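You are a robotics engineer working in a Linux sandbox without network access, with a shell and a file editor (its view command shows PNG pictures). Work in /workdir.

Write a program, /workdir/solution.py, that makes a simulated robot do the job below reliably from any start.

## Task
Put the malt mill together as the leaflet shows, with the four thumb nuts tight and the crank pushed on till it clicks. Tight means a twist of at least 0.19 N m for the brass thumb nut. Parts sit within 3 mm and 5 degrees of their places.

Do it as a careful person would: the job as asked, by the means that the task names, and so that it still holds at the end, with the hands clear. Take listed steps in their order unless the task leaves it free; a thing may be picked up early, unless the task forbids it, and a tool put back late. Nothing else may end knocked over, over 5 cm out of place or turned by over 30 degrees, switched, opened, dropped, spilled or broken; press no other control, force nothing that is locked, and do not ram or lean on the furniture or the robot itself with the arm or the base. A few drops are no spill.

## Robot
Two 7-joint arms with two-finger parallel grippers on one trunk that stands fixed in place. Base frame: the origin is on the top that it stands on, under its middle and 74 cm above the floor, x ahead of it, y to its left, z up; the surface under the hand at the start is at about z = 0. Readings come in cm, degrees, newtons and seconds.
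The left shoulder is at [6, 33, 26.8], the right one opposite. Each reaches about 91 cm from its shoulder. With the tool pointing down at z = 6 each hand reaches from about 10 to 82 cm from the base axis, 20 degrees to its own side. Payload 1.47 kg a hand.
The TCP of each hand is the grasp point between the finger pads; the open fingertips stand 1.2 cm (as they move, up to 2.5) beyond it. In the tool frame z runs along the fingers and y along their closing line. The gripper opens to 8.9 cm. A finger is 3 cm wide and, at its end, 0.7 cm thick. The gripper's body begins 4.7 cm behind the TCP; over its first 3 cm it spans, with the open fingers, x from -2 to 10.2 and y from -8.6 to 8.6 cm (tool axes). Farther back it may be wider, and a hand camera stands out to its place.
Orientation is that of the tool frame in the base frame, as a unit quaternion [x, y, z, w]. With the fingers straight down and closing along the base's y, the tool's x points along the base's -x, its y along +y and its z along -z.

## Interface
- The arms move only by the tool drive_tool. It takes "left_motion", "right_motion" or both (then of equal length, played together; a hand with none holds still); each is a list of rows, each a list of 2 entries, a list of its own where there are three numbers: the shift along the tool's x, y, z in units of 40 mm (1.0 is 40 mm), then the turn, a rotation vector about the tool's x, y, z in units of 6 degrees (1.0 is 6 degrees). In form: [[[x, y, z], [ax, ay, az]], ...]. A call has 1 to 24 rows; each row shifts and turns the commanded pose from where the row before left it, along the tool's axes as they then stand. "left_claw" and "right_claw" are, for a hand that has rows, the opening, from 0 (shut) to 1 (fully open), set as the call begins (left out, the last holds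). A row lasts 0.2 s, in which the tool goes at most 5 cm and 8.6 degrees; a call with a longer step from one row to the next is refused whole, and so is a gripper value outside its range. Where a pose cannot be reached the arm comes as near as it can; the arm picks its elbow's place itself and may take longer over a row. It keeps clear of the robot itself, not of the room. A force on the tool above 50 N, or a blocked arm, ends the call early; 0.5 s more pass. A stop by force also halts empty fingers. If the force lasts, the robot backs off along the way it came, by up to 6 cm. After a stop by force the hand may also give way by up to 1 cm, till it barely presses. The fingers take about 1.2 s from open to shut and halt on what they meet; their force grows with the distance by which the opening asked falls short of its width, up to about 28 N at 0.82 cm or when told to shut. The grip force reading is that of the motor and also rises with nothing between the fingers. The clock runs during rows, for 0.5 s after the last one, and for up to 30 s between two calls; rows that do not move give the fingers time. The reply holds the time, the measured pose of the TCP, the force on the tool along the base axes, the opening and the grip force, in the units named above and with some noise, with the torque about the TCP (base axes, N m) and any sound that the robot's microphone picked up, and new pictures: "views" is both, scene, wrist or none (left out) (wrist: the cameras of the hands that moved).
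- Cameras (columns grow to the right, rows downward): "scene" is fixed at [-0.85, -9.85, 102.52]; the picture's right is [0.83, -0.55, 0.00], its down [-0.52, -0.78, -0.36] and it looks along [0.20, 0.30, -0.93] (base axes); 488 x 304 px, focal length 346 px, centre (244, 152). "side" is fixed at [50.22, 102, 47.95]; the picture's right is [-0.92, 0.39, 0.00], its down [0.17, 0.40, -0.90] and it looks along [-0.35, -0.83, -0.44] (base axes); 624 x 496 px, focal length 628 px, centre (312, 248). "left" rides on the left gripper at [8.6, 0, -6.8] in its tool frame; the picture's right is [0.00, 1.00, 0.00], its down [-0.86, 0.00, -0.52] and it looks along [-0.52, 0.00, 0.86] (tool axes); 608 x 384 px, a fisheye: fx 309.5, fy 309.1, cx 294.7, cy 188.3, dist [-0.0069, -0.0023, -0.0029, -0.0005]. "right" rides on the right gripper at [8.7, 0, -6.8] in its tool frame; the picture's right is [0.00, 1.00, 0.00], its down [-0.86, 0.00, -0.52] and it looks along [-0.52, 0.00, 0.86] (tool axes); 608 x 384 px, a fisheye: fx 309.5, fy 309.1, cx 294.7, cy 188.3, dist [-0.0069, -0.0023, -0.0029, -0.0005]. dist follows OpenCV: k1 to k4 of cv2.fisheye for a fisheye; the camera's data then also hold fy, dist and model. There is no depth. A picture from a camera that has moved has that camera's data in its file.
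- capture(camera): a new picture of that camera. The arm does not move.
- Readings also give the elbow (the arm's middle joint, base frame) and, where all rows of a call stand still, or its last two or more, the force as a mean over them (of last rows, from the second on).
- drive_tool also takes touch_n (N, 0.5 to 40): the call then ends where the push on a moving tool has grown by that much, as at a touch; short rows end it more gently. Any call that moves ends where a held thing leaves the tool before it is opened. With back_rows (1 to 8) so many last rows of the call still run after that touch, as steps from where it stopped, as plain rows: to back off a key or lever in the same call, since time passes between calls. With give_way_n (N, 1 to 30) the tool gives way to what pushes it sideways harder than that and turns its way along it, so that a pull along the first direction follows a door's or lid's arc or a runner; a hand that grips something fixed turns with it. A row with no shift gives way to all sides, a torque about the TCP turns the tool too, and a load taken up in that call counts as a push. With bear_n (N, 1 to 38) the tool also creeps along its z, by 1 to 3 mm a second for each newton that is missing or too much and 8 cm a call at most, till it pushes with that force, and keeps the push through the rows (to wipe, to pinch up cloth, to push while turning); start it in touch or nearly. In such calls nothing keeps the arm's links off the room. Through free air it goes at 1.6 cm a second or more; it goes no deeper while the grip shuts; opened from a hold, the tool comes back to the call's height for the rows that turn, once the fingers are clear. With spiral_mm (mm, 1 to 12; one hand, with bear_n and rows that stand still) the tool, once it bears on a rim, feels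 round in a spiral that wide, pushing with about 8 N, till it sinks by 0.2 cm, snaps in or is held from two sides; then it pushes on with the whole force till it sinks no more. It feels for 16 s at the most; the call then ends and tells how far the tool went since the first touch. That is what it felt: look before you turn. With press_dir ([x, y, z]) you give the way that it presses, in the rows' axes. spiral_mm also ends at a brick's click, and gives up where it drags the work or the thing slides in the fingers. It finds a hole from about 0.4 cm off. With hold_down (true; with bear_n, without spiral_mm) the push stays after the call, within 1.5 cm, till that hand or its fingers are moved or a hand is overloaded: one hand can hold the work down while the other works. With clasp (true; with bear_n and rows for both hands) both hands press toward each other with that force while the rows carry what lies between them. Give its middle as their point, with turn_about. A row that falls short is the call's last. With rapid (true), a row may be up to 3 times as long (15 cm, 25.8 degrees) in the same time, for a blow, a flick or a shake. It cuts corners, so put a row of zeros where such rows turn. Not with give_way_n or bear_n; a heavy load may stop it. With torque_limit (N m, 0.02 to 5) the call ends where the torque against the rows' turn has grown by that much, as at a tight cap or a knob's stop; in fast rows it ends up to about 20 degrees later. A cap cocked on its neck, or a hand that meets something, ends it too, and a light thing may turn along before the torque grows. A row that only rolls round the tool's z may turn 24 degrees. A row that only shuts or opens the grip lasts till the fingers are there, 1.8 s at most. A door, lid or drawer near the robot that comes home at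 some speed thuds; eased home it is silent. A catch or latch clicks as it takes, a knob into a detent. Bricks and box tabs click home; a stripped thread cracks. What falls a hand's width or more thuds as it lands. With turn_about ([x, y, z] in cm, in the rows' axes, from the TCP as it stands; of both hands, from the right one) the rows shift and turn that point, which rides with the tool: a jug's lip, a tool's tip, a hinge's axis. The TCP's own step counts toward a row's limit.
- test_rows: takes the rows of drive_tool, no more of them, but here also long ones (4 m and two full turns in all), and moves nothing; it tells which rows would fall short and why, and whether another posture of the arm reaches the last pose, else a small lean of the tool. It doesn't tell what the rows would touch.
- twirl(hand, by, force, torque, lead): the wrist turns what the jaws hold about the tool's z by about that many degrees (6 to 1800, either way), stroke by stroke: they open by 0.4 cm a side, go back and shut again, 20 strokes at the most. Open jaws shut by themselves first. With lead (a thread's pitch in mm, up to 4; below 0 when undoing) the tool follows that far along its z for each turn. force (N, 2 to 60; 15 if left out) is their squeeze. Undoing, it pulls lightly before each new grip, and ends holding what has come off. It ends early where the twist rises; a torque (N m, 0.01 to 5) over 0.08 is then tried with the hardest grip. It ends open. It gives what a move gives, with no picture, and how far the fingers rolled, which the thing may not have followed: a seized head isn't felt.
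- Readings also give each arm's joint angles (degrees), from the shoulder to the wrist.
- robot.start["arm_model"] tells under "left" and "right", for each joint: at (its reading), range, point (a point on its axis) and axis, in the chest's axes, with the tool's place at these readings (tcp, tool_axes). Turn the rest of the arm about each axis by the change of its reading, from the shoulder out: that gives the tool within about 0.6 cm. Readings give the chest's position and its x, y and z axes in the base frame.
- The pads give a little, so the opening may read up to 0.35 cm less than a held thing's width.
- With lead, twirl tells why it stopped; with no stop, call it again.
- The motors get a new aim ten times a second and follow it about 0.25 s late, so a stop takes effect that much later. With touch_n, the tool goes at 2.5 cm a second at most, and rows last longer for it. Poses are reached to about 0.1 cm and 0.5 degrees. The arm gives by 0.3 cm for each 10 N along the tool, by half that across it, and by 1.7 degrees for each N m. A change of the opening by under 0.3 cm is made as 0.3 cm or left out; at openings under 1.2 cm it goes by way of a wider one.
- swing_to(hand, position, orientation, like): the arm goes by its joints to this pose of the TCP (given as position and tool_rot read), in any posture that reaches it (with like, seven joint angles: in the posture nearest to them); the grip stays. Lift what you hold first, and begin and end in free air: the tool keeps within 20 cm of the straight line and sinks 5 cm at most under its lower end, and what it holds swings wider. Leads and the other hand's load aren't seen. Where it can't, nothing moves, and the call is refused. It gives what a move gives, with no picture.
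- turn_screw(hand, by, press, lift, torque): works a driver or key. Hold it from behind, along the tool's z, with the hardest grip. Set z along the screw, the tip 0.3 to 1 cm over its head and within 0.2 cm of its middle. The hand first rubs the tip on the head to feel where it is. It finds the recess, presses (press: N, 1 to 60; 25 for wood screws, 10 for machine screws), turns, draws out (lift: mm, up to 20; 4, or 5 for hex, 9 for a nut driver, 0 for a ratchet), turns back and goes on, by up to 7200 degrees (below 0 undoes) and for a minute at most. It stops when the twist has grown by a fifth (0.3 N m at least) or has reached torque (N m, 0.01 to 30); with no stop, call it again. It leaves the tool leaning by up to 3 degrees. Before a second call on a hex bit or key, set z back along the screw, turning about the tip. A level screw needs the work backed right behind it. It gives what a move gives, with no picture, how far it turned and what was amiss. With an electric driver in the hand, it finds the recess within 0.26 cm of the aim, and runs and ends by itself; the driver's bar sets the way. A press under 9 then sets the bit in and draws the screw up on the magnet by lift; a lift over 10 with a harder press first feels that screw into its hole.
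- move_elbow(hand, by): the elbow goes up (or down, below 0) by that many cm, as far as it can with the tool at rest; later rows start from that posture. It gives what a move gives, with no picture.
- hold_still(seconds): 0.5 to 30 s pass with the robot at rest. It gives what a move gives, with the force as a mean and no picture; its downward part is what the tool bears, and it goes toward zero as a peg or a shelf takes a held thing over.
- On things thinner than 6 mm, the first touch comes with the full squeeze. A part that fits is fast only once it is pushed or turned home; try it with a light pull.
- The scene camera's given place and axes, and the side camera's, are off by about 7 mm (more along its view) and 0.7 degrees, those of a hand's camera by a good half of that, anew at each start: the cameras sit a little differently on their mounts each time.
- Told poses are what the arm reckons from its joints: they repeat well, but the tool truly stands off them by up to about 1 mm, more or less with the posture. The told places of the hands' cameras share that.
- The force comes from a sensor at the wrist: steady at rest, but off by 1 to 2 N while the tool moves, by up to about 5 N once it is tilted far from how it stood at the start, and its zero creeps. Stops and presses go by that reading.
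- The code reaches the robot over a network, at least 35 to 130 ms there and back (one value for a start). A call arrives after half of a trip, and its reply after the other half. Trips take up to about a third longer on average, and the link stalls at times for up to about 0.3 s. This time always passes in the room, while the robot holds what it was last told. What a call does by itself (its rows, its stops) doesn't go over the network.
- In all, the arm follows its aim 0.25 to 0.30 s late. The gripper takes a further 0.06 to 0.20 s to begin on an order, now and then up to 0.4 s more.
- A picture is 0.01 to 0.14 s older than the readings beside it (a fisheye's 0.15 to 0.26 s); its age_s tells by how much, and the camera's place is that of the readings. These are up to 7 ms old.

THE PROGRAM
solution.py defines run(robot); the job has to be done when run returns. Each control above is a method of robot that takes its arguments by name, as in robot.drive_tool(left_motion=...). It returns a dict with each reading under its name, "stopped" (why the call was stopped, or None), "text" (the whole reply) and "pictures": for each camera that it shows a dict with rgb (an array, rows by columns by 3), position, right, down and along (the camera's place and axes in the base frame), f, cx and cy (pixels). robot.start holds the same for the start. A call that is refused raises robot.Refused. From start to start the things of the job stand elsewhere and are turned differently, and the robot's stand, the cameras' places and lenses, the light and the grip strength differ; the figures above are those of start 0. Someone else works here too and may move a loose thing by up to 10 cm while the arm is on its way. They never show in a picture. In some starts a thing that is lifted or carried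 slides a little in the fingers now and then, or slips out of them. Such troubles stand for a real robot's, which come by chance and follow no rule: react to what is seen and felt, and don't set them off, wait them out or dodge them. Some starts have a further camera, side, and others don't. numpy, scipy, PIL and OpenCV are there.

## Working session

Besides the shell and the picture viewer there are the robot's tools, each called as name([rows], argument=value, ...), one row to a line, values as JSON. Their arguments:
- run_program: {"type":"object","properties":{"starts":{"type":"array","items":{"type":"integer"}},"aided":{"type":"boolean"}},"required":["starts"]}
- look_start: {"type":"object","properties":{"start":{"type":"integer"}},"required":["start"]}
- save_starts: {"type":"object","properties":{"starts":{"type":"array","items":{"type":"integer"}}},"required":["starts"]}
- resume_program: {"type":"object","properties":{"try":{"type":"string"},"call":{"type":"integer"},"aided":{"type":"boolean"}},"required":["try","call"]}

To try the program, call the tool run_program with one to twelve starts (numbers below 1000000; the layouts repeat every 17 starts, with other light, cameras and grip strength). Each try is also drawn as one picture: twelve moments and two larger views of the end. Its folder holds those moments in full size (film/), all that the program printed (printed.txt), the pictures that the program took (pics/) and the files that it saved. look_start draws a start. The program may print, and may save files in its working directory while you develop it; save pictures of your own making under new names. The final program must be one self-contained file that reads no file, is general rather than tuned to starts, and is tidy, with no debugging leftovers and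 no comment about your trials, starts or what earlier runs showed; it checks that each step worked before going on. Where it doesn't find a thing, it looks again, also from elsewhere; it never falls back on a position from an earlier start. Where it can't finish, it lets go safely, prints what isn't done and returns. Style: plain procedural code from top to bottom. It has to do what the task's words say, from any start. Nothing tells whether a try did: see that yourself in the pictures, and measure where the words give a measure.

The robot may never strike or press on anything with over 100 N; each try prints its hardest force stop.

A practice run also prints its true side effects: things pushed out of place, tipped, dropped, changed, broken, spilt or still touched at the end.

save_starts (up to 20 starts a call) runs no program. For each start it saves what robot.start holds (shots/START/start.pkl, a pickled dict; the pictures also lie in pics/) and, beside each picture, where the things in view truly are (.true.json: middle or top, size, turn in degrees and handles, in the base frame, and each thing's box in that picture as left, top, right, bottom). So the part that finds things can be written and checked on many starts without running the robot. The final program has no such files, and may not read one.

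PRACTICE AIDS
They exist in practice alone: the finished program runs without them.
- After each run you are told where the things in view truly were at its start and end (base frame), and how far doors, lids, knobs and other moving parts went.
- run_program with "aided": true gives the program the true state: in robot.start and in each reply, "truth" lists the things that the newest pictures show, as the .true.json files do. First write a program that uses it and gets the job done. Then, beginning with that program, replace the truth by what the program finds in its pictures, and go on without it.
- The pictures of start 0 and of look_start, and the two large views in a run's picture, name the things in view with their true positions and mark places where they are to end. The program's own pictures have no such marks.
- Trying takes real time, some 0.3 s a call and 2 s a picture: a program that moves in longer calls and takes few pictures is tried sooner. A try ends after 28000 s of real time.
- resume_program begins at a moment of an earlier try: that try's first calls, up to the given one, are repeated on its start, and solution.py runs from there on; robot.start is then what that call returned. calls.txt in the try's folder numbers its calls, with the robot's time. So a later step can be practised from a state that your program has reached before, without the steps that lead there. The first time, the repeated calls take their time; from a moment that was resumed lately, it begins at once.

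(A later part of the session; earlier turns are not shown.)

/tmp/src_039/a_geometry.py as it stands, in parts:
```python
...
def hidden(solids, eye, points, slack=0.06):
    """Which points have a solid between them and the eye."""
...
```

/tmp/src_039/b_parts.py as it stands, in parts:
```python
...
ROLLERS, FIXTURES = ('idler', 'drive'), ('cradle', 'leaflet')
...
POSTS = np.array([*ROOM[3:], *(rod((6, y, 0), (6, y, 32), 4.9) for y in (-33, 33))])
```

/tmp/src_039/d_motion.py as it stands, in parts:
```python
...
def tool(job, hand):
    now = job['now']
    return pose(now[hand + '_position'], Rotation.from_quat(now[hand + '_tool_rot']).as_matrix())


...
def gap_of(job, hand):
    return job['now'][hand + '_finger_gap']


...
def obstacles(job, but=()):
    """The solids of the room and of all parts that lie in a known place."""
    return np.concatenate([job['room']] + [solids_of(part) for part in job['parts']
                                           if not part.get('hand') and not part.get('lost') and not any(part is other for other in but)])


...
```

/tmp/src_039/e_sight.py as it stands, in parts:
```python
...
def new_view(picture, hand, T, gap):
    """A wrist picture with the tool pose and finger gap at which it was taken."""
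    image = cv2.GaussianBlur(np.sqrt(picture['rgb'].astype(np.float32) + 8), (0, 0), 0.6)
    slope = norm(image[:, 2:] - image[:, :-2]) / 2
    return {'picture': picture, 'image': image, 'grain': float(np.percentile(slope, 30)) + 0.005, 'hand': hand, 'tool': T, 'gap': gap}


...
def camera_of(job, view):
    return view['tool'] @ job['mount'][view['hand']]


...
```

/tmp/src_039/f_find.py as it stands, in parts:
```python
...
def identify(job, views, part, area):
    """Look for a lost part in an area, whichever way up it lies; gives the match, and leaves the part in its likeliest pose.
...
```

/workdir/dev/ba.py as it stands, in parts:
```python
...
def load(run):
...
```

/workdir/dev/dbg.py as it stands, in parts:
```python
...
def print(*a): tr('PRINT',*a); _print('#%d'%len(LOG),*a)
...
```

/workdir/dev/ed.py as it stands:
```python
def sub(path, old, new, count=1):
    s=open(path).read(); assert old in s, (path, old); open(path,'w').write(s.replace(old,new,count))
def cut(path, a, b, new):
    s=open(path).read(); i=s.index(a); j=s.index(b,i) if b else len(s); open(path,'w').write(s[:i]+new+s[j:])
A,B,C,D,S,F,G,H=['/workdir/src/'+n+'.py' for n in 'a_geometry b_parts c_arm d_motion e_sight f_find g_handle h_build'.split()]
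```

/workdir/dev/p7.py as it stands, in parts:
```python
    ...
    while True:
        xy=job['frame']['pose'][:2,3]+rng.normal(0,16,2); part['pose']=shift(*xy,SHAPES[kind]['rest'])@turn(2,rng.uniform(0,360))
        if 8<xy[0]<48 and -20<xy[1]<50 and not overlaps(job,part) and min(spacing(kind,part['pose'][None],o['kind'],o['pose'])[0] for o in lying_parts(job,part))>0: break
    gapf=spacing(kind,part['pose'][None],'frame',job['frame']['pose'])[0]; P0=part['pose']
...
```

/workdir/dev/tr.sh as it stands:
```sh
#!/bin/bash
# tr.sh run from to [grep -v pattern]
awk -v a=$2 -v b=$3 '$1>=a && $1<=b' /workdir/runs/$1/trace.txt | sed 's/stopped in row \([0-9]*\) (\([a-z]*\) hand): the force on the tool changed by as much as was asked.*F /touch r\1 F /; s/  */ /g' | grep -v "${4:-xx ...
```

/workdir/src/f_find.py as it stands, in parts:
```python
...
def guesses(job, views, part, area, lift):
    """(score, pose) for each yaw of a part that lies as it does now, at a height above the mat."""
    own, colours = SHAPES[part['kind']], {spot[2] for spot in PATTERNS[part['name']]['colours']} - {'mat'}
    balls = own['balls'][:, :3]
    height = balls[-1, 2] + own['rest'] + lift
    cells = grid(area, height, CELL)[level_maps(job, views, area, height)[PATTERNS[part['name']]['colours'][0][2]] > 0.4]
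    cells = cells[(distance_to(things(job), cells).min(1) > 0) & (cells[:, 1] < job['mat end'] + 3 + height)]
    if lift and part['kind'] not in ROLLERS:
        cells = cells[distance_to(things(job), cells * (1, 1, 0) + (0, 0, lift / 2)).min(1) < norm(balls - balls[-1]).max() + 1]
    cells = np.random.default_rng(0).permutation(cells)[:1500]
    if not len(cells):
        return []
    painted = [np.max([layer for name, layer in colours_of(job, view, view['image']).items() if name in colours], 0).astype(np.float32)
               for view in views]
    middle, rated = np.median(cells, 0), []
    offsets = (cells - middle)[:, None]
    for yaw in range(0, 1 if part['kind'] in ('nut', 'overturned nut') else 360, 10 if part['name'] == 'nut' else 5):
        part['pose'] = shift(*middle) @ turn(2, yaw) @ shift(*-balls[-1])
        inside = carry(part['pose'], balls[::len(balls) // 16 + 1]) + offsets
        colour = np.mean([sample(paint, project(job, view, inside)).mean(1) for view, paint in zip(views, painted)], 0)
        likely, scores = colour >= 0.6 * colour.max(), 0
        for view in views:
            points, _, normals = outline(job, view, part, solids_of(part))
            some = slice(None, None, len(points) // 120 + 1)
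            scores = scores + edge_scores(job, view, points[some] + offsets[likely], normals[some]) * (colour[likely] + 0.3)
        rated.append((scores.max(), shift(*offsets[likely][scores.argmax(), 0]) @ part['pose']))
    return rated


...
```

run_program(starts=[261,262,263,265,266,267,268,269,270,271,272,273])

```text
start 261: the program ran to its end; ended at 1314 s after 687 calls; force stops 0; side effects: none; picture: runs/040_start261/film.png
truly, at the start (base frame, cm): mill frame middle [21.4, 24.7, 7.3], turned -97.0 degrees; bronze bearing block middle [33.8, 28.8, 1.1], turned 6.0 degrees; black bearing bar middle [18.6, 51.5, 1.4], turned -163.0 degrees; bronze bearing block middle [7.8, 19.7, 1.1], turned 16.0 degrees; black bearing bar middle [31.6, 40.6, 1.4], turned -102.0 degrees; long drive roller middle [10.3, -4.9, 2.2], turned -173.0 degrees; short idler roller middle [17.1, -2.8, 2.2], turned -173.0 degrees; grain hopper middle [38.3, 56.5, 5.0], turned 6.0 degrees; brass thumb nut middle [39.8, 26.9, 0.9], turned -146.0 degrees; brass thumb nut middle [27.8, 8.7, 0.9], turned -25.0 degrees; brass thumb nut middle [45.3, -1.5, 0.9], turned -3.0 degrees; brass thumb nut middle [5.6, 9.9, 0.9], turned 134.0 degrees; red handled crank middle [37.6, 7.7, 1.2], turned 2.0 degrees; mill leaflet middle [55.3, 24.2, 13.3], turned -90.0 degrees; red banded airlock middle [37.2, 73.5, 5.5], turned 90.0 degrees; roller cradle middle [13.5, -3.3, 1.1], turned -83.0 degrees
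truly, at the end (base frame, cm): mill frame middle [27.9, 13.8, 7.3], turned -58.0 degrees; bronze bearing block middle [31.1, 8.8, 9.9], turned -59.0 degrees; black bearing bar middle [31.1, 8.8, 12.4], turned 121.0 degrees; bronze bearing block middle [24.9, 18.9, 9.9], turned 122.0 degrees; black bearing bar middle [24.8, 19.0, 12.4], turned -58.0 degrees; long drive roller middle [27.2, 12.2, 11.0], turned -148.0 degrees; short idler roller middle [29.4, 14.7, 11.0], turned -148.0 degrees; grain hopper middle [27.9, 13.8, 17.6], turned -58.0 degrees; brass thumb nut middle [27.0, 6.2, 13.4], turned 150.0 degrees; brass thumb nut middle [20.7, 16.4, 13.4], turned -4.0 degrees; brass thumb nut middle [28.8, 21.5, 13.4], turned -172.0 degrees; brass thumb nut middle [35.2, 11.3, 13.4], turned 126.0 degrees; red handled crank middle [34.0, 1.3, 7.3], turned 33.0 degrees; yellow bung middle [15.7, 73.5, 1.6], turned 90.0 degrees; red banded airlock middle [37.2, 73.5, 5.5], turned 90.0 degrees; white airlock bell middle [29.7, 73.5, 2.1], turned 90.0 degrees
#295 Mishap: the nut has slipped out of the fingers
#687 The mill is put together.

start 262: the program ran to its end; ended at 1105 s after 611 calls; force stops 0; side effects: none; picture: runs/040_start262/film.png
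truly, at the start (base frame, cm): mill frame middle [27.7, 27.0, 7.3], turned -94.0 degrees; bronze bearing block middle [15.9, 41.8, 1.1], turned -118.0 degrees; black bearing bar middle [31.1, 44.4, 1.4], turned -86.0 degrees; bronze bearing block middle [42.5, 19.9, 1.1], turned -23.0 degrees; black bearing bar middle [45.9, 50.5, 1.4], turned -4.0 degrees; long drive roller middle [21.6, 0.2, 2.2], turned -179.0 degrees; short idler roller middle [28.6, 1.5, 2.2], turned -179.0 degrees; grain hopper middle [29.9, 56.9, 5.0], turned 177.0 degrees; brass thumb nut middle [31.6, 14.7, 0.9], turned 136.0 degrees; brass thumb nut middle [12.1, 13.7, 0.9], turned 133.0 degrees; brass thumb nut middle [41.3, 41.5, 0.9], turned 159.0 degrees; brass thumb nut middle [7.0, 8.1, 0.9], turned 63.0 degrees; red handled crank middle [39.9, -2.8, 1.2], turned -15.0 degrees; red banded airlock middle [42.2, 73.5, 5.5], turned 90.0 degrees; mill leaflet middle [59.1, 27.0, 13.3], turned -90.0 degrees; white airlock bell middle [34.7, 73.5, 2.1], turned 90.0 degrees
truly, at the end (base frame, cm): mill frame middle [33.1, 24.0, 7.3], turned -66.0 degrees; bronze bearing block middle [35.6, 18.5, 9.9], turned -67.0 degrees; black bearing bar middle [35.6, 18.5, 12.4], turned 113.0 degrees; bronze bearing block middle [30.8, 29.5, 9.9], turned -66.0 degrees; black bearing bar middle [30.8, 29.5, 12.4], turned -66.0 degrees; long drive roller middle [32.2, 22.4, 11.0], turned -156.0 degrees; short idler roller middle [34.7, 24.6, 11.0], turned -156.0 degrees; grain hopper middle [33.2, 24.0, 17.6], turned 114.0 degrees; brass thumb nut middle [40.0, 20.5, 13.4], turned -135.0 degrees; brass thumb nut middle [31.2, 16.6, 13.4], turned 94.0 degrees; brass thumb nut middle [26.3, 27.5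, 13.4], turned 98.0 degrees; brass thumb nut middle [35.1, 31.4, 13.4], turned 90.0 degrees; red handled crank middle [37.3, 10.7, 7.3], turned 24.0 degrees; yellow bung middle [20.7, 73.5, 1.6], turned 90.0 degrees; red bung middle [20.7, 80.5, 1.6], turned 90.0 degrees; blue dust cap middle [28.0, 73.5, 0.6], turned 90.0 degrees
#611 The mill is put together.

start 263: the program ran to its end; ended at 1293 s after 714 calls; force stops 0; side effects: none; picture: runs/040_start263/film.png
truly, at the start (base frame, cm): mill frame middle [26.6, 27.1, 7.3], turned 116.0 degrees; bronze bearing block middle [6.7, 40.8, 1.1], turned -80.0 degrees; black bearing bar middle [36.4, 45.1, 1.4], turned -117.0 degrees; bronze bearing block middle [7.3, 20.5, 1.1], turned 179.0 degrees; black bearing bar middle [10.2, 49.0, 1.4], turned 91.0 degrees; long drive roller middle [14.7, 2.4, 2.2], turned -180.0 degrees; short idler roller middle [21.7, 3.7, 2.2], turned -180.0 degrees; grain hopper middle [37.8, 60.0, 5.0], turned -26.0 degrees; brass thumb nut middle [-1.8, 7.4, 0.9], turned 107.0 degrees; brass thumb nut middle [43.1, 0.8, 0.9], turned 53.0 degrees; brass thumb nut middle [32.6, 7.3, 0.9], turned -3.0 degrees; brass thumb nut middle [28.8, 12.5, 0.9], turned -77.0 degrees; red handled crank middle [32.7, -3.8, 1.2], turned 9.0 degrees; yellow bung middle [15.7, 73.5, 1.6], turned 90.0 degrees; blue dust cap middle [23.0, 73.5, 0.6], turned 90.0 degrees; white airlock bell middle [29.7, 73.5, 2.1], turned 90.0 degrees
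truly, at the end (base frame, cm): mill frame middle [32.0, 21.1, 7.3], turned -78.0 degrees; bronze bearing block middle [33.2, 15.2, 9.9], turned -78.0 degrees; black bearing bar middle [30.9, 27.0, 12.4], turned -78.0 degrees; bronze bearing block middle [30.8, 27.0, 9.9], turned 102.0 degrees; black bearing bar middle [33.2, 15.3, 12.4], turned 102.0 degrees; long drive roller middle [30.7, 19.8, 11.0], turned -169.0 degrees; short idler roller middle [33.6, 21.4, 11.0], turned -168.0 degrees; grain hopper middle [32.1, 21.1, 17.6], turned 102.0 degrees; brass thumb nut middle [35.5, 28.0, 13.4], turned 123.0 degrees; brass thumb nut middle [38.0, 16.2, 13.4], turned 41.0 degrees; brass thumb nut middle [28.6, 14.2, 13.4], turned 12.0 degrees; brass thumb nut middle [26.1, 26.0, 13.4], turned -61.0 degrees; red handled crank middle [33.3, 7.3, 7.3], turned 12.0 degrees; yellow bung middle [15.7, 73.5, 1.6], turned 90.0 degrees; red banded airlock middle [37.2, 73.5, 5.5], turned 90.0 degrees; white airlock bell middle [29.7, 73.5, 2.1], turned 90.0 degrees
#642 Mishap: the crank is not where it was
#714 The mill is put together.

start 265: the program ran to its end; ended at 1436 s after 764 calls; force stops 0; side effects: none; picture: runs/040_start265/film.png
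truly, at the start (base frame, cm): mill frame middle [29.7, 16.7, 7.3], turned -94.0 degrees; bronze bearing block middle [13.5, 10.7, 1.1], turned 17.0 degrees; black bearing bar middle [39.1, 30.7, 1.4], turned -78.0 degrees; bronze bearing block middle [5.1, 20.8, 1.1], turned 79.0 degrees; black bearing bar middle [37.9, 36.1, 1.4], turned -85.0 degrees; long drive roller middle [13.6, -13.7, 2.2], turned -179.0 degrees; short idler roller middle [20.6, -12.4, 2.2], turned -179.0 degrees; grain hopper middle [37.3, 46.9, 5.0], turned -11.0 degrees; brass thumb nut middle [18.1, 1.0, 0.9], turned -102.0 degrees; brass thumb nut middle [45.9, 15.5, 0.9], turned -94.0 degrees; brass thumb nut middle [39.9, -2.6, 0.9], turned 123.0 degrees; brass thumb nut middle [40.9, 14.1, 0.9], turned -176.0 degrees; red handled crank middle [30.7, -12.9, 1.2], turned 12.0 degrees; blue banded airlock middle [42.2, 70.5, 5.5], turned 90.0 degrees; red banded airlock middle [42.2, 63.5, 5.5], turned 90.0 degrees; red bung middle [20.7, 70.5, 1.6], turned 90.0 degrees
truly, at the end (base frame, cm): mill frame middle [28.1, 13.1, 7.3], turned -66.0 degrees; bronze bearing block middle [25.6, 18.6, 9.9], turned 114.0 degrees; black bearing bar middle [25.6, 18.6, 12.4], turned -66.0 degrees; bronze bearing block middle [30.5, 7.7, 9.9], turned -66.0 degrees; black bearing bar middle [30.6, 7.7, 12.4], turned -66.0 degrees; long drive roller middle [27.0, 11.5, 11.0], turned -155.0 degrees; short idler roller middle [29.5, 13.8, 11.0], turned -156.0 degrees; grain hopper middle [28.0, 13.1, 17.6], turned -66.0 degrees; brass thumb nut middle [21.2, 16.6, 13.4], turned -104.0 degrees; brass thumb nut middle [30.0, 20.6, 13.4], turned -127.0 degrees; brass thumb nut middle [34.9, 9.6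, 13.4], turned 92.0 degrees; brass thumb nut middle [26.2, 5.7, 13.4], turned 121.0 degrees; red handled crank middle [32.3, -0.1, 7.3], turned -156.0 degrees; red bung middle [20.7, 70.5, 1.6], turned 90.0 degrees; blue bung middle [20.7, 77.5, 1.6], turned 90.0 degrees; yellow dust cap middle [28.0, 70.5, 0.6], turned 90.0 degrees
#265 Mishap: the nut is not where it was
#458 Mishap: no nut is in sight
#764 The mill is put together.

start 266: the program ran to its end; ended at 1293 s after 674 calls; force stops 0; side effects: none; picture: runs/040_start266/film.png
truly, at the start (base frame, cm): mill frame middle [22.5, 23.0, 7.3], turned 82.0 degrees; bronze bearing block middle [23.2, 36.5, 1.1], turned -92.0 degrees; black bearing bar middle [36.5, 10.0, 1.4], turned -155.0 degrees; bronze bearing block middle [22.5, 41.2, 1.1], turned -99.0 degrees; black bearing bar middle [40.9, 31.6, 1.4], turned -136.0 degrees; long drive roller middle [20.8, -6.7, 2.2], turned -165.0 degrees; short idler roller middle [27.2, -3.8, 2.2], turned -165.0 degrees; grain hopper middle [22.7, 54.5, 5.0], turned 28.0 degrees; brass thumb nut middle [24.9, 10.3, 0.9], turned -116.0 degrees; brass thumb nut middle [38.2, 20.9, 0.9], turned 164.0 degrees; brass thumb nut middle [43.9, 21.3, 0.9], turned 52.0 degrees; brass thumb nut middle [11.3, 3.0, 0.9], turned 135.0 degrees; red handled crank middle [41.8, -8.3, 1.2], turned -20.0 degrees; red banded airlock middle [42.2, 68.5, 5.5], turned 90.0 degrees; mill leaflet middle [58.2, 22.2, 13.3], turned -88.0 degrees; white airlock bell middle [34.7, 68.5, 2.1], turned 90.0 degrees
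truly, at the end (base frame, cm): mill frame middle [27.8, 17.0, 7.3], turned -49.0 degrees; bronze bearing block middle [23.9, 21.6, 9.9], turned -49.0 degrees; black bearing bar middle [23.8, 21.6, 12.4], turned 131.0 degrees; bronze bearing block middle [31.8, 12.6, 9.9], turned -49.0 degrees; black bearing bar middle [31.8, 12.6, 12.4], turned -49.0 degrees; long drive roller middle [27.4, 15.3, 11.0], turned -139.0 degrees; short idler roller middle [28.9, 18.3, 11.0], turned -139.0 degrees; grain hopper middle [27.7, 17.1, 17.6], turned -48.0 degrees; brass thumb nut middle [20.2, 18.4, 13.4], turned 93.0 degrees; brass thumb nut middle [28.1, 9.3, 13.4], turned 74.0 degrees; brass thumb nut middle [35.3, 15.7, 13.4], turned 69.0 degrees; red handled crank middle [35.8, 5.6, 7.3], turned -139.0 degrees; red bung middle [20.7, 75.5, 1.6], turned 90.0 degrees; yellow bung middle [20.7, 68.5, 1.6], turned 90.0 degrees; blue bung middle [20.7, 82.5, 1.6], turned 90.0 degrees; yellow dust cap middle [28.0, 75.5, 0.6], turned 90.0 degrees
#57 Mishap: the nut is not where it was
#674 The mill is put together.

start 267: the program ran to its end; ended at 1224 s after 644 calls; force stops 0; side effects: none; picture: runs/040_start267/film.png
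truly, at the start (base frame, cm): mill frame middle [26.8, 17.9, 7.3], turned 180.0 degrees; bronze bearing block middle [11.7, 17.4, 1.1], turned -17.0 degrees; black bearing bar middle [22.9, 35.0, 1.4], turned 83.0 degrees; bronze bearing block middle [14.6, 49.1, 1.1], turned -4.0 degrees; black bearing bar middle [46.4, 44.5, 1.4], turned 179.0 degrees; long drive roller middle [17.9, -7.3, 2.2], turned 178.0 degrees; short idler roller middle [24.9, -6.3, 2.2], turned 178.0 degrees; grain hopper middle [33.7, 48.8, 5.0], turned 63.0 degrees; brass thumb nut middle [34.2, 32.8, 0.9], turned -119.0 degrees; brass thumb nut middle [7.1, 3.6, 0.9], turned 80.0 degrees; brass thumb nut middle [31.2, -17.0, 0.9], turned 23.0 degrees; brass thumb nut middle [46.9, -3.8, 0.9], turned -16.0 degrees; red handled crank middle [37.1, -1.2, 1.2], turned 29.0 degrees; mill leaflet middle [59.4, 22.5, 13.3], turned -87.0 degrees; roller cradle middle [21.3, -6.2, 1.1], turned -92.0 degrees; red banded airlock middle [42.2, 68.5, 5.5], turned 90.0 degrees
truly, at the end (base frame, cm): mill frame middle [29.1, 16.1, 7.3], turned -60.0 degrees; bronze bearing block middle [26.1, 21.4, 9.9], turned -60.0 degrees; black bearing bar middle [26.2, 21.3, 12.4], turned 120.0 degrees; bronze bearing block middle [32.1, 10.8, 9.9], turned -60.0 degrees; black bearing bar middle [32.2, 10.9, 12.4], turned 120.0 degrees; long drive roller middle [28.3, 14.4, 11.0], turned -150.0 degrees; short idler roller middle [30.6, 16.8, 11.0], turned -150.0 degrees; grain hopper middle [29.1, 16.1, 17.6], turned 120.0 degrees; brass thumb nut middle [28.0, 8.5, 13.4], turned -55.0 degrees; brass thumb nut middle [30.2, 23.7, 13.4], turned 58.0 degrees; brass thumb nut middle [36.3, 13.3, 13.4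], turned 28.0 degrees; brass thumb nut middle [21.9, 18.9, 13.4], turned 49.0 degrees; red handled crank middle [34.6, 3.3, 7.3], turned -151.0 degrees; red bung middle [20.7, 75.5, 1.6], turned 90.0 degrees; yellow bung middle [20.7, 68.5, 1.6], turned 90.0 degrees; yellow dust cap middle [28.0, 75.5, 0.6], turned 90.0 degrees
#260 Mishap: the nut has slipped out of the fingers
#525 Mishap: the hopper has slipped out of the fingers
#644 The mill is put together.

start 268: the program ran to its end; ended at 1081 s after 598 calls; force stops 0; side effects: none; picture: runs/040_start268/film.png
truly, at the start (base frame, cm): mill frame middle [29.5, 12.9, 7.3], turned -178.0 degrees; bronze bearing block middle [21.5, 30.2, 1.1], turned -66.0 degrees; black bearing bar middle [35.8, 28.9, 1.4], turned -103.0 degrees; bronze bearing block middle [21.5, 40.2, 1.1], turned -105.0 degrees; black bearing bar middle [36.9, 36.6, 1.4], turned -88.0 degrees; long drive roller middle [22.2, -7.0, 2.2], turned 171.0 degrees; short idler roller middle [29.3, -7.0, 2.2], turned 171.0 degrees; grain hopper middle [25.0, 52.3, 5.0], turned -170.0 degrees; brass thumb nut middle [9.6, -0.9, 0.9], turned -168.0 degrees; brass thumb nut middle [5.2, 19.0, 0.9], turned 164.0 degrees; brass thumb nut middle [21.1, 23.7, 0.9], turned 90.0 degrees; brass thumb nut middle [14.5, 15.1, 0.9], turned -63.0 degrees; red handled crank middle [40.4, -9.3, 1.2], turned 17.0 degrees; mill leaflet middle [59.8, 23.2, 13.3], turned -88.0 degrees; roller cradle middle [25.8, -6.4, 1.1], turned -99.0 degrees; red banded airlock middle [42.2, 68.5, 5.5], turned 90.0 degrees
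truly, at the end (base frame, cm): mill frame middle [29.9, 15.2, 7.3], turned -60.0 degrees; bronze bearing block middle [27.0, 20.4, 9.9], turned -60.0 degrees; black bearing bar middle [26.9, 20.5, 12.4], turned -60.0 degrees; bronze bearing block middle [33.0, 10.0, 9.9], turned -60.0 degrees; black bearing bar middle [33.0, 10.0, 12.4], turned -60.0 degrees; long drive roller middle [29.2, 13.6, 11.0], turned -150.0 degrees; short idler roller middle [31.3, 16.2, 11.0], turned -150.0 degrees; grain hopper middle [30.0, 15.1, 17.6], turned 121.0 degrees; brass thumb nut middle [31.1, 22.8, 13.4], turned -164.0 degrees; brass thumb nut middle [37.1, 12.4, 13.4], turned 52.0 degrees; brass thumb nut middle [28.8, 7.6, 13.4], turned -8.0 degrees; brass thumb nut middle [22.8, 18.0, 13.4], turned -87.0 degrees; red handled crank middle [35.6, 2.5, 7.3], turned -153.0 degrees; red bung middle [20.7, 75.5, 1.6], turned 90.0 degrees; yellow bung middle [20.7, 68.5, 1.6], turned 90.0 degrees; blue bung middle [20.7, 82.5, 1.6], turned 90.0 degrees
#598 The mill is put together.

start 269: the program ran to its end; ended at 1145 s after 584 calls; force stops 0; side effects: none; picture: runs/040_start269/film.png
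truly, at the start (base frame, cm): mill frame middle [28.8, 25.7, 7.3], turned -87.0 degrees; bronze bearing block middle [44.4, 13.3, 1.1], turned 7.0 degrees; black bearing bar middle [43.8, 26.9, 1.4], turned 142.0 degrees; bronze bearing block middle [20.8, 44.6, 1.1], turned -87.0 degrees; black bearing bar middle [37.1, 48.4, 1.4], turned -80.0 degrees; long drive roller middle [21.1, -2.3, 2.2], turned 169.0 degrees; short idler roller middle [28.2, -2.4, 2.2], turned 169.0 degrees; grain hopper middle [20.5, 57.2, 5.0], turned 86.0 degrees; brass thumb nut middle [30.6, 39.5, 0.9], turned 136.0 degrees; brass thumb nut middle [15.9, 23.1, 0.9], turned 138.0 degrees; brass thumb nut middle [13.0, 17.8, 0.9], turned -152.0 degrees; brass thumb nut middle [11.8, 8.3, 0.9], turned -157.0 degrees; red handled crank middle [46.4, -0.6, 1.2], turned 13.0 degrees; mill leaflet middle [59.7, 30.7, 13.3], turned -90.0 degrees; roller cradle middle [24.7, -1.8, 1.1], turned -101.0 degrees; red banded airlock middle [42.2, 73.5, 5.5], turned 90.0 degrees
truly, at the end (base frame, cm): mill frame middle [31.3, 19.1, 7.3], turned -72.0 degrees; bronze bearing block middle [29.6, 24.7, 9.9], turned 108.0 degrees; black bearing bar middle [33.2, 13.5, 12.4], turned 108.0 degrees; bronze bearing block middle [33.2, 13.4, 9.9], turned -72.0 degrees; black bearing bar middle [29.6, 24.8, 12.4], turned -72.0 degrees; long drive roller middle [30.3, 17.6, 11.0], turned -162.0 degrees; short idler roller middle [32.9, 19.6, 11.0], turned -162.0 degrees; grain hopper middle [31.4, 19.1, 17.6], turned 108.0 degrees; brass thumb nut middle [28.6, 11.9, 13.4], turned 35.0 degrees; brass thumb nut middle [34.0, 26.3, 13.4], turned 97.0 degrees; brass thumb nut middle [37.7, 14.9, 13.4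], turned 168.0 degrees; red handled crank middle [34.2, 5.4, 7.3], turned -164.0 degrees; yellow bung middle [20.7, 73.5, 1.6], turned 90.0 degrees; blue dust cap middle [28.0, 73.5, 0.6], turned 90.0 degrees; white airlock bell middle [34.7, 73.5, 2.1], turned 90.0 degrees; red banded airlock middle [42.2, 73.5, 5.5], turned 90.0 degrees
#257 Mishap: the fingers cannot get round the nut
#584 The mill is put together.

start 270: the program ran to its end; ended at 1332 s after 771 calls; force stops 0; side effects: none; picture: runs/040_start270/film.png
truly, at the start (base frame, cm): mill frame middle [25.8, 14.9, 7.3], turned -91.0 degrees; bronze bearing block middle [17.1, 43.1, 1.1], turned 169.0 degrees; black bearing bar middle [38.1, 20.7, 1.4], turned 173.0 degrees; bronze bearing block middle [10.2, 15.7, 1.1], turned 137.0 degrees; black bearing bar middle [27.2, 34.6, 1.4], turned -93.0 degrees; long drive roller middle [15.6, -13.8, 2.2], turned 174.0 degrees; short idler roller middle [22.7, -13.3, 2.2], turned 174.0 degrees; grain hopper middle [33.0, 47.3, 5.0], turned 161.0 degrees; brass thumb nut middle [6.2, -5.9, 0.9], turned 83.0 degrees; brass thumb nut middle [29.8, -0.2, 0.9], turned 174.0 degrees; brass thumb nut middle [22.7, 1.9, 0.9], turned 112.0 degrees; brass thumb nut middle [32.7, -11.0, 0.9], turned -164.0 degrees; red handled crank middle [41.5, -11.0, 1.2], turned -6.0 degrees; mill leaflet middle [54.1, 17.0, 13.3], turned -90.0 degrees; roller cradle middle [19.1, -12.9, 1.1], turned -96.0 degrees
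truly, at the end (base frame, cm): mill frame middle [27.1, 14.1, 7.3], turned -90.0 degrees; bronze bearing block middle [27.1, 8.1, 9.9], turned 90.0 degrees; black bearing bar middle [27.1, 8.1, 12.4], turned 90.0 degrees; bronze bearing block middle [27.3, 20.2, 9.9], turned 90.0 degrees; black bearing bar middle [27.3, 20.1, 12.4], turned -90.0 degrees; long drive roller middle [25.6, 13.0, 11.0], turned 179.0 degrees; short idler roller middle [28.8, 14.2, 11.0], turned 179.0 degrees; grain hopper middle [27.3, 14.1, 17.6], turned 90.0 degrees; brass thumb nut middle [32.0, 20.1, 13.4], turned 172.0 degrees; brass thumb nut middle [31.9, 8.1, 13.4], turned 178.0 degrees; brass thumb nut middle [22.3, 8.1, 13.4], turned 83.0 degrees; brass thumb nut middle [22.4, 20.1, 13.4], turned -159.0 degrees; red handled crank middle [25.6, 0.2, 7.3], turned 0.0 degrees; red bung middle [15.7, 70.5, 1.6], turned 90.0 degrees; blue banded airlock middle [37.2, 70.5, 5.5], turned 90.0 degrees; yellow banded airlock middle [37.2, 77.5, 5.5], turned 90.0 degrees
#197 Mishap: the bar is not where it was
#771 The mill is put together.

start 271: the program ran to its end; ended at 1217 s after 627 calls; force stops 0; side effects: none; picture: runs/040_start271/film.png
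truly, at the start (base frame, cm): mill frame middle [30.1, 23.4, 7.3], turned 13.0 degrees; bronze bearing block middle [8.7, 16.4, 1.1], turned -89.0 degrees; black bearing bar middle [47.3, 30.8, 1.4], turned 178.0 degrees; bronze bearing block middle [27.9, 46.7, 1.1], turned -9.0 degrees; black bearing bar middle [31.3, 36.5, 1.4], turned -90.0 degrees; long drive roller middle [21.0, -9.9, 2.2], turned 172.0 degrees; short idler roller middle [28.1, -9.7, 2.2], turned 172.0 degrees; grain hopper middle [39.6, 52.7, 5.0], turned -96.0 degrees; brass thumb nut middle [32.4, 8.2, 0.9], turned 25.0 degrees; brass thumb nut middle [5.3, 10.3, 0.9], turned -70.0 degrees; brass thumb nut middle [8.7, 22.9, 0.9], turned -58.0 degrees; brass thumb nut middle [26.8, 7.5, 0.9], turned 27.0 degrees; red handled crank middle [42.4, 5.1, 1.2], turned 18.0 degrees; mill leaflet middle [60.1, 10.4, 13.3], turned -89.0 degrees; red banded airlock middle [42.2, 68.5, 5.5], turned 90.0 degrees; white airlock bell middle [34.7, 68.5, 2.1], turned 90.0 degrees
truly, at the end (base frame, cm): mill frame middle [32.0, 21.8, 7.3], turned -78.0 degrees; bronze bearing block middle [30.8, 27.7, 9.9], turned 102.0 degrees; black bearing bar middle [30.8, 27.7, 12.4], turned -78.0 degrees; bronze bearing block middle [33.3, 16.0, 9.9], turned -78.0 degrees; black bearing bar middle [33.3, 15.9, 12.4], turned -78.0 degrees; long drive roller middle [30.8, 20.5, 11.0], turned -168.0 degrees; short idler roller middle [33.6, 22.1, 11.0], turned -168.0 degrees; grain hopper middle [32.0, 21.8, 17.6], turned -78.0 degrees; brass thumb nut middle [28.5, 14.9, 13.4], turned 8.0 degrees; brass thumb nut middle [26.0, 26.7, 13.4], turned -116.0 degrees; brass thumb nut middle [35.4, 28.7, 13.4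], turned -44.0 degrees; brass thumb nut middle [37.9, 17.0, 13.4], turned 13.0 degrees; red handled crank middle [33.5, 8.0, 7.3], turned 13.0 degrees; red bung middle [20.7, 75.5, 1.6], turned 90.0 degrees; blue bung middle [20.7, 82.5, 1.6], turned 90.0 degrees; roller cradle middle [24.6, -9.2, 1.2], turned -98.0 degrees
#627 The mill is put together.

start 272: the program ran to its end; ended at 1317 s after 728 calls; force stops 0; side effects: none; picture: runs/040_start272/film.png
truly, at the start (base frame, cm): mill frame middle [33.3, 16.6, 7.3], turned 94.0 degrees; bronze bearing block middle [20.6, 33.4, 1.1], turned -56.0 degrees; black bearing bar middle [36.3, 33.8, 1.4], turned 90.0 degrees; bronze bearing block middle [17.9, 45.5, 1.1], turned 85.0 degrees; black bearing bar middle [36.1, 38.5, 1.4], turned -100.0 degrees; long drive roller middle [21.9, -10.5, 2.2], turned 169.0 degrees; short idler roller middle [29.0, -10.7, 2.2], turned 169.0 degrees; grain hopper middle [40.4, 54.5, 5.0], turned 32.0 degrees; brass thumb nut middle [5.9, -7.8, 0.9], turned 116.0 degrees; brass thumb nut middle [10.0, 16.8, 0.9], turned -28.0 degrees; brass thumb nut middle [5.8, 10.8, 0.9], turned -66.0 degrees; brass thumb nut middle [17.0, 7.4, 0.9], turned 160.0 degrees; red handled crank middle [41.3, -3.8, 1.2], turned -25.0 degrees; mill leaflet middle [59.1, 22.0, 13.3], turned -90.0 degrees; red banded airlock middle [42.2, 68.5, 5.5], turned 90.0 degrees; white airlock bell middle [34.7, 68.5, 2.1], turned 90.0 degrees
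truly, at the end (base frame, cm): mill frame middle [29.1, 15.1, 7.3], turned -60.0 degrees; bronze bearing block middle [26.2, 20.3, 9.9], turned -60.0 degrees; black bearing bar middle [26.1, 20.3, 12.4], turned 119.0 degrees; bronze bearing block middle [32.2, 10.0, 9.9], turned 120.0 degrees; black bearing bar middle [32.2, 10.0, 12.4], turned -60.0 degrees; long drive roller middle [28.3, 13.4, 11.0], turned -150.0 degrees; short idler roller middle [30.5, 16.1, 11.0], turned -150.0 degrees; grain hopper middle [29.1, 15.1, 17.6], turned 120.0 degrees; brass thumb nut middle [30.3, 22.7, 13.4], turned 120.0 degrees; brass thumb nut middle [28.0, 7.5, 13.4], turned -148.0 degrees; brass thumb nut middle [36.3, 12.3, 13.4], turned -150.0 degrees; brass thumb nut middle [22.0, 17.9, 13.4], turned 135.0 degrees; red handled crank middle [34.8, 2.4, 7.3], turned -151.0 degrees; red bung middle [20.7, 75.5, 1.6], turned 90.0 degrees; yellow bung middle [20.7, 68.5, 1.6], turned 90.0 degrees; blue bung middle [20.7, 82.5, 1.6], turned 90.0 degrees
#61 Mishap: the block has slipped out of the fingers
#192 Mishap: the bar is not where it was
#728 The mill is put together.

start 273: the program ran to its end; ended at 1101 s after 600 calls; force stops 0; side effects: none; picture: runs/040_start273/film.png
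truly, at the start (base frame, cm): mill frame middle [27.8, 21.1, 7.3], turned 3.0 degrees; bronze bearing block middle [9.2, 12.5, 1.1], turned -33.0 degrees; black bearing bar middle [39.3, 8.0, 1.4], turned 87.0 degrees; bronze bearing block middle [42.6, 28.6, 1.1], turned -8.0 degrees; black bearing bar middle [39.7, 39.9, 1.4], turned -66.0 degrees; long drive roller middle [17.9, -5.7, 2.2], turned -167.0 degrees; short idler roller middle [24.4, -2.9, 2.2], turned -167.0 degrees; grain hopper middle [42.4, 52.2, 5.0], turned -1.0 degrees; brass thumb nut middle [43.7, 16.2, 0.9], turned -84.0 degrees; brass thumb nut middle [23.5, 33.8, 0.9], turned 90.0 degrees; brass thumb nut middle [8.1, 24.7, 0.9], turned 27.0 degrees; brass thumb nut middle [30.3, 35.9, 0.9], turned -126.0 degrees; red handled crank middle [36.0, -10.0, 1.2], turned 9.0 degrees; red banded airlock middle [42.2, 68.5, 5.5], turned 90.0 degrees; mill leaflet middle [59.0, 20.8, 13.3], turned -89.0 degrees; white airlock bell middle [34.7, 68.5, 2.1], turned 90.0 degrees
truly, at the end (base frame, cm): mill frame middle [30.0, 18.8, 7.3], turned -84.0 degrees; bronze bearing block middle [30.6, 12.8, 9.9], turned -84.0 degrees; black bearing bar middle [29.5, 24.8, 12.4], turned 96.0 degrees; bronze bearing block middle [29.5, 24.7, 9.9], turned -84.0 degrees; black bearing bar middle [30.6, 12.9, 12.4], turned -84.0 degrees; long drive roller middle [28.6, 17.6, 11.0], turned -175.0 degrees; short idler roller middle [31.6, 18.8, 11.0], turned 5.0 degrees; grain hopper middle [30.0, 18.8, 17.6], turned 96.0 degrees; brass thumb nut middle [24.6, 24.3, 13.4], turned -166.0 degrees; brass thumb nut middle [34.2, 25.3, 13.4], turned 7.0 degrees; brass thumb nut middle [25.8, 12.4, 13.4],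 turned -24.0 degrees; brass thumb nut middle [35.4, 13.3, 13.4], turned -178.0 degrees; red handled crank middle [29.9, 4.9, 7.3], turned 6.0 degrees; red bung middle [20.7, 75.5, 1.6], turned 90.0 degrees; yellow bung middle [20.7, 68.5, 1.6], turned 90.0 degrees; yellow dust cap middle [28.0, 75.5, 0.6], turned 90.0 degrees
#600 The mill is put together.
```

```bash
cd /workdir; dev/tr.sh 040_start265 258 470 "path\|roll\|search\|sight_frame" | cut -c1-130 | grep -v "match take\|inserted\|STOP" | head -90; echo; dev/tr.sh 040_start269 250 275 | cut -c1-150
```

```text
 265 447 PRINT Mishap: the nut is not where it was
 269 454 identify 1 nut 0.83 [41.05 14.14 1.55] -0 1.4s
 273 460 identify 2 nut 0.38 [41.71 14.13 1.1 ] -1 1.9s
 275 466 identify 1 nut 0.82 [41.17 14.21 1.63] -0 1.2s
 279 474 identify 2 tipped nut 0.40 [40.56 14.89 1.87] -58 2.2s
 281 478 identify 1 nut 0.83 [41.05 14.02 1.4 ] 0 1.4s
 286 486 identify 2 tipped nut 0.39 [40.1 14.09 1.85] 7 1.8s
 288 492 identify 1 nut 0.83 [41.1 14.59 1.65] 0 1.2s
 292 501 identify 2 tipped nut 0.33 [40.98 14.71 2.58] -58 1.9s
 297 515 identify 1 nut 0.70 [40.08 13.82 1.81] 0 1.3s
 304 528 identify 2 nut 0.40 [40.1 13.92 1.69] -1 1.8s
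 307 534 identify 1 nut 0.77 [40.46 14.67 1.49] 0 1.0s
 312 544 identify 2 tipped nut 0.32 [40.89 13.47 2.56] 68 1.7s
 316 555 identify 1 tipped nut 0.58 [28.4 3.38 2.56] 124 1.2s
 322 568 identify 2 nut on its rim 0.37 [29.16 3.59 3.48] 119 1.3s
 324 573 identify 1 nut on its rim 0.58 [50.88 34.09 2.97] 82 1.3s
 329 590 identify 2 nut on its rim 0.31 [49.46 33.21 3.17] 6 1.7s
 332 599 identify 1 nut on its rim 0.60 [13.28 -8.09 3.54] 89 1.2s
 339 614 identify 2 nut on its rim 0.42 [15.98 -8.81 3.46] 90 1.7s
 342 620 identify 1 nut 0 [45.88 15.47 0.05] -120 0.2s
 345 628 identify 1 nut on its rim 0.52 [21.25 12.36 3.28] -153 1.1s
 354 646 identify 2 nut on its rim 0.36 [22.52 11.63 3.02] -156 1.4s
 360 660 identify 1 nut on its rim 0.16 [23.86 10.55 3.08] 23 0.8s
 364 671 identify 1 nut on its rim 0.69 [ 37.26 -13.83 3.21] -163 0.8s
 368 677 identify 2 nut on its rim 0.30 [ 35.81 -10.62 3.47] -147 0.6s
 371 684 identify 1 nut on its rim 0.49 [56.89 58.91 1.18] -90 0.7s
 375 690 identify 2 nut on its rim 0.30 [56.89 58.8 1.24] -90 0.8s
 379 697 identify 1 tipped nut 0.56 [21.12 5.13 2.45] 28 1.0s
 386 713 identify 2 nut on its rim 0.37 [24.39 7.46 2.91] -156 1.0s
 390 720 identify 1 nut on its rim 0.61 [ 2.9 36.72 1.88] 135 0.9s
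 400 737 identify 2 nut 0 [ 2.9 36.72 1.88] 135 0.1s
 404 747 identify 1 tipped nut 0.48 [17.65 -9.2 2.61] 90 1.0s
 412 762 identify 2 tipped nut 0.26 [14.81 -8.11 2.44] 89 1.9s
 416 773 identify 1 nut on its rim 0.57 [41.37 59.53 1.31] 88 1.0s
 420 779 identify 2 tipped nut 0.35 [43.7 59.25 0.71] -92 0.9s
 424 789 identify 1 nut on its rim 0.61 [ 12.64 -16.44 1.22] -180 1.2s
 431 801 identify 2 nut on its rim 0.36 [ 13.25 -16.23 3.29] -89 1.8s
 435 812 identify 1 nut on its rim 0.52 [18.4 58.49 1.27] -90 1.0s
 439 819 identify 2 nut on its rim 0.30 [18.07 58.7 1.44] -88 0.6s
 439 819 plan plan_from nut [40.98 14.17] ('left', 11, 'pitch 0', array([26.2, 5.7])) 0.2s
 447 832 took nut left 2.48 28.20
 458 848 match mount_part nut 0.80 60 off [ 6.06 -4.8 13.15 1.23 0.27 179.98]
 458 848 STEP mount_part nut
 458 848 PRINT Mishap: no nut is in sight
 460 850 identify 1 nut 0.79 [43.9 8.87 0.13] -0 1.3s
 466 862 identify 2 nut 0.80 [43.87 8.91 0.01] 1 0.8s
 466 862 plan plan_from nut [43.87 8.91] ('left', 12, 'pitch 0', array([29.9, 20.7])) 0.6s

 251 471 match mount_part nut 0.72 60 off [ 6.01 4.83 13.35 0.1 0.19 -60.04]
 251 471 STEP mount_part nut
 251 471 plan plan_from nut [30.6 39.47] ('left', 25, 'pitch 0', array([28.5, 11.8])) 0.3s
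 251 471 plan plan_from nut [15.88 23.13] ('right', 23, 'pitch 0', array([28.5, 11.8])) 0.3s
 256 480 match take nut 0.75 60 [15.88 23.06 -0.01] -119.9
 257 480 test: right hand would fall short: row 4 (row 4: the arm would meet the robot's body; short by 1.7 cm and 0.0 degrees; no clear posture reach
 257 480 PRINT Mishap: the fingers cannot get round the nut
 259 483 path right 0.80 2 0.0s
 264 494 plan plan_from nut [30.6 39.47] ('left', 19, 'pitch 0', array([28.5, 11.8])) 0.4s
 264 494 plan plan_from nut [15.88 23.06] ('right', 25, 'pitch 0', array([28.5, 11.8])) 0.3s
 268 500 match take nut 0.78 60 [30.57 39.51 -0.01] 59.3
 271 504 match take nut 0.75 60 [30.56 39.52 0.01] 59.3
 273 507 took nut left 2.53 27.80
```

```bash
cd /workdir && grep -n -A14 "^def hidden" src/*.py; grep -n -A16 "^def look" src/e_sight.py; grep -n -A8 "^def screens" src/e_sight.py; grep -n -A8 "^def distance_to" src/a_geometry.py; cat dev/p8.py | head -30
```

```text
src/a_geometry.py:139:def hidden(solids, eye, points, slack=0.06):
src/a_geometry.py-140-    """Which points have a solid between them and the eye."""
src/a_geometry.py-141-    rays = (points - eye).astype(np.float32)
src/a_geometry.py-142-    enter, leave = np.zeros((len(rays), len(solids)), np.float32), np.ones((len(rays), len(solids)), np.float32)
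src/a_geometry.py-143-    for planes in solids.astype(np.float32).transpose(1, 0, 2):
src/a_geometry.py-144-        rate = rays @ planes[:, :3].T + 1e-12
src/a_geometry.py-145-        share = (planes[:, 3] - slack - planes[:, :3] @ eye.astype(np.float32)) / rate
src/a_geometry.py-146-        np.maximum(enter, share, out=enter, where=rate < 0)
src/a_geometry.py-147-        np.minimum(leave, share, out=leave, where=rate > 0)
src/a_geometry.py-148-    return (enter < leave).any(1)
src/a_geometry.py-149-
src/a_geometry.py-150-
src/a_geometry.py-151-def line(a, b, radius=0.0, step=0.3):
src/a_geometry.py-152-    a, b = np.array(a, float), np.array(b, float)
src/a_geometry.py-153-    count = max(1, int(norm(b - a) / step))
14:def look(job, hand):
15-    reply = drive(job, hand, [np.zeros(6)], views='wrist')
16-    return new_view(reply['pictures'][hand], hand, tool(job, hand), gap_of(job, hand))
17-
18-
19-def camera_of(job, view):
20-    return view['tool'] @ job['mount'][view['hand']]
21-
22-
23-def project(job, view, points):
24-    """Pixel positions of points in the base frame."""
25-    lens, seen = view['picture'], carry(inv(camera_of(job, view)), points)
26-    radius = np.hypot(seen[..., 0], seen[..., 1]) + 1e-9
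27-    angle = np.arctan2(radius, seen[..., 2])
28-    bent = np.where(angle < 1.25, angle * np.polyval([*lens['dist'][::-1], 1], angle ** 2), 9) / radius
29-    return np.stack([lens['cx'] + lens['f'] * bent * seen[..., 0], lens['cy'] + lens['fy'] * bent * seen[..., 1]], -1)
30-
55:def screens(job, view):
56-    """All that can stand between a camera and what it looks at."""
57-    return np.concatenate([moved(view['tool'], finger_solids(view['gap'])), POSTS]
58-                          + [moved(place_in(view, part), SHAPES[part['kind']]['solids']) for part in job['parts']
59-                             if part.get('hand') in (None, view['hand']) and not part.get('lost')])
60-
61-
62-def outline(job, view, part, solids):
63-    """The visible edge points of a part and of what is mounted on it, their pixels and their normals in the picture."""
129:def distance_to(solids, points):
130-    """For every point and solid, a lower bound of the distance; negative inside."""
131-    listed = np.asarray(points, np.float32).reshape(-1, 3)
132-    planes = solids.astype(np.float32)
133-    result = listed @ planes[:, 0, :3].T - planes[:, 0, 3]
134-    for k in range(1, 10):
135-        np.maximum(result, listed @ planes[:, k, :3].T - planes[:, k, 3], out=result)
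136-    return result.reshape(np.shape(points)[:-1] + (len(solids),))
137-
# offline: are there plain close views of spots round the mill?
import sys
args=sys.argv[1:]; sys.argv=sys.argv[:1]
exec(open('/workdir/dev/p6.py').read())
look=lambda job,hand: {'hand':hand,'tool':tool(job,hand)}
os.chdir('/tmp')
for S in map(int,args):
    job=pickle.load(open(f'/workdir/fake/{S}/last.pkl','rb')); out=[]; t=time.time()
    job['parts']=[p for p in job['parts'] if p['name'] not in ('hopper','crank')]
    for x,y in [(-10.6,-4.4),(-10,0),(-10,5),(0,9),(0,-9),(10,0),(10,5),(10,-5),(6,9),(-6,-9),(7.7,0)]:
        R=Fake(S); R.q={h:PARK[h].copy() for h in HANDS}; job.update(robot=R,now=R.state()); JOB['job']=job
        spot=carry(job['frame']['pose'],(x,y,1.2+2*(x==7.7)))
        V=pictures_of_spot(job,spot,(0,180),(21,27,33),(-10,0,15))
        out.append(''.join(v['hand'][0].upper() if in_plain_sight(job,v['tool'],spot) else v['hand'][0] for v in V))
    _print(S,out,'%.0fs'%(time.time()-t),flush=True)
```

```bash
cd /workdir && python3 - <<'E'
exec(open('/workdir/dev/ed.py').read())
sub(F,'''    """(score, pose) for each yaw of a part that lies as it does now, at a height above the mat."""''',
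'''    """(score, pose) for each yaw of a part that lies as it does now, at a height above the mat; its known twins are passed over."""''')
sub(F,'''    if lift and part['kind'] not in ROLLERS:
''','''    twins = obstacles(dict(job, room=POSTS[:0], parts=[other for other in job['parts'] if other['name'] == part['name']]))
    eye = camera_of(job, views[0])[:3, 3]
    cells = cells[~hidden(twins, eye, eye + (cells - eye) * eye[2] / (eye[2] - height), -0.4)]
    if lift and part['kind'] not in ROLLERS:
''')
E
cat > /tmp/t.py <<'E'
import glob,pickle,sys,copy
exec(''.join(open(f).read() for f in sorted(glob.glob('/workdir/src/*.py'))))
np.set_printoptions(precision=2,suppress=True)
L=pickle.load(open('/workdir/runs/040_start265/log.pkl','rb'))
for n in (269,275,281,288,297,307,460):
    e=L[n-1]; job=copy.deepcopy(e['job']); job['frame']=job['parts'][0]; job['now']=e['now']
    hand=list(e['reply']['pictures'])[0]
    v=new_view(e['reply']['pictures'][hand],hand,tool(job,hand),gap_of(job,hand))
    p=[p for p in job['parts'] if p.get('lost')][0]
    s=identify(job,[v],p,np.array([42,12])+np.array([[-16],[16]]))
    print(n,hand,round(s,2),p['kind'],p['pose'][:3,3])
E
python3 /tmp/t.py
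```

```text
269 left 0.8 nut [43.94  8.89  0.14]
275 left 0.77 nut [43.96  8.94  0.16]
281 left 0.82 nut [43.96  8.85  0.15]
288 left 0.78 nut [43.96  8.87  0.07]
297 left 0.76 tipped nut [45.18  8.93  0.56]
307 left 0.81 nut [43.99  8.9   0.03]
460 left 0.79 nut [43.9   8.87  0.13]
```

```bash
cd /workdir && sed -e "s/xy=job\['frame'\]\['pose'\]\[:2,3\]+rng.normal(0,16,2)/xy=job['frame']['pose'][:2,3]+rng.normal(0,12,2)/" -e "s/if 8<xy\[0\]<48 and/if 0<spacing(kind,part['pose'][None],'frame',job['frame']['pose'])[0]<2.5 and 8<xy[0]<48 and/" dev/p7.py > dev/p11.py; export OMP_NUM_THREADS=1; (timeout 560 python3 dev/p11.py 1 6 block bar 'block on its side' 'bar on its side' idler drive > /tmp/a.txt 2>&1 &); timeout 560 python3 dev/p11.py 2 5 nut 'overturned nut' 'tipped nut' crank > /tmp/b.txt 2>&1; cat /tmp/a.txt /tmp/b.txt | cut -c1-170
```

```text
block              0 L 8 [40. 29.] -170 gap  0.8 ok   takes 2 fake 0 [] [] 3s
nut                0 L14 [40. 22.] -123 gap  1.0 ok   takes 2 fake 0 [] [] 4s
nut                1 L 4 [31. 28.]  -54 gap  0.7 ok   takes 2 fake 0 [] [] 6s
Traceback (most recent call last):
  File "/workdir/dev/p11.py", line 39, in <module>
    t=time.time(); ok=persist(job,*st[1:])
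                      ~~~~~~~^^^^^^^^^^^^^
  File "all", line 2085, in persist
  File "all", line 1988, in persist
TypeError: seek() takes 1 positional argument but 2 were given
```

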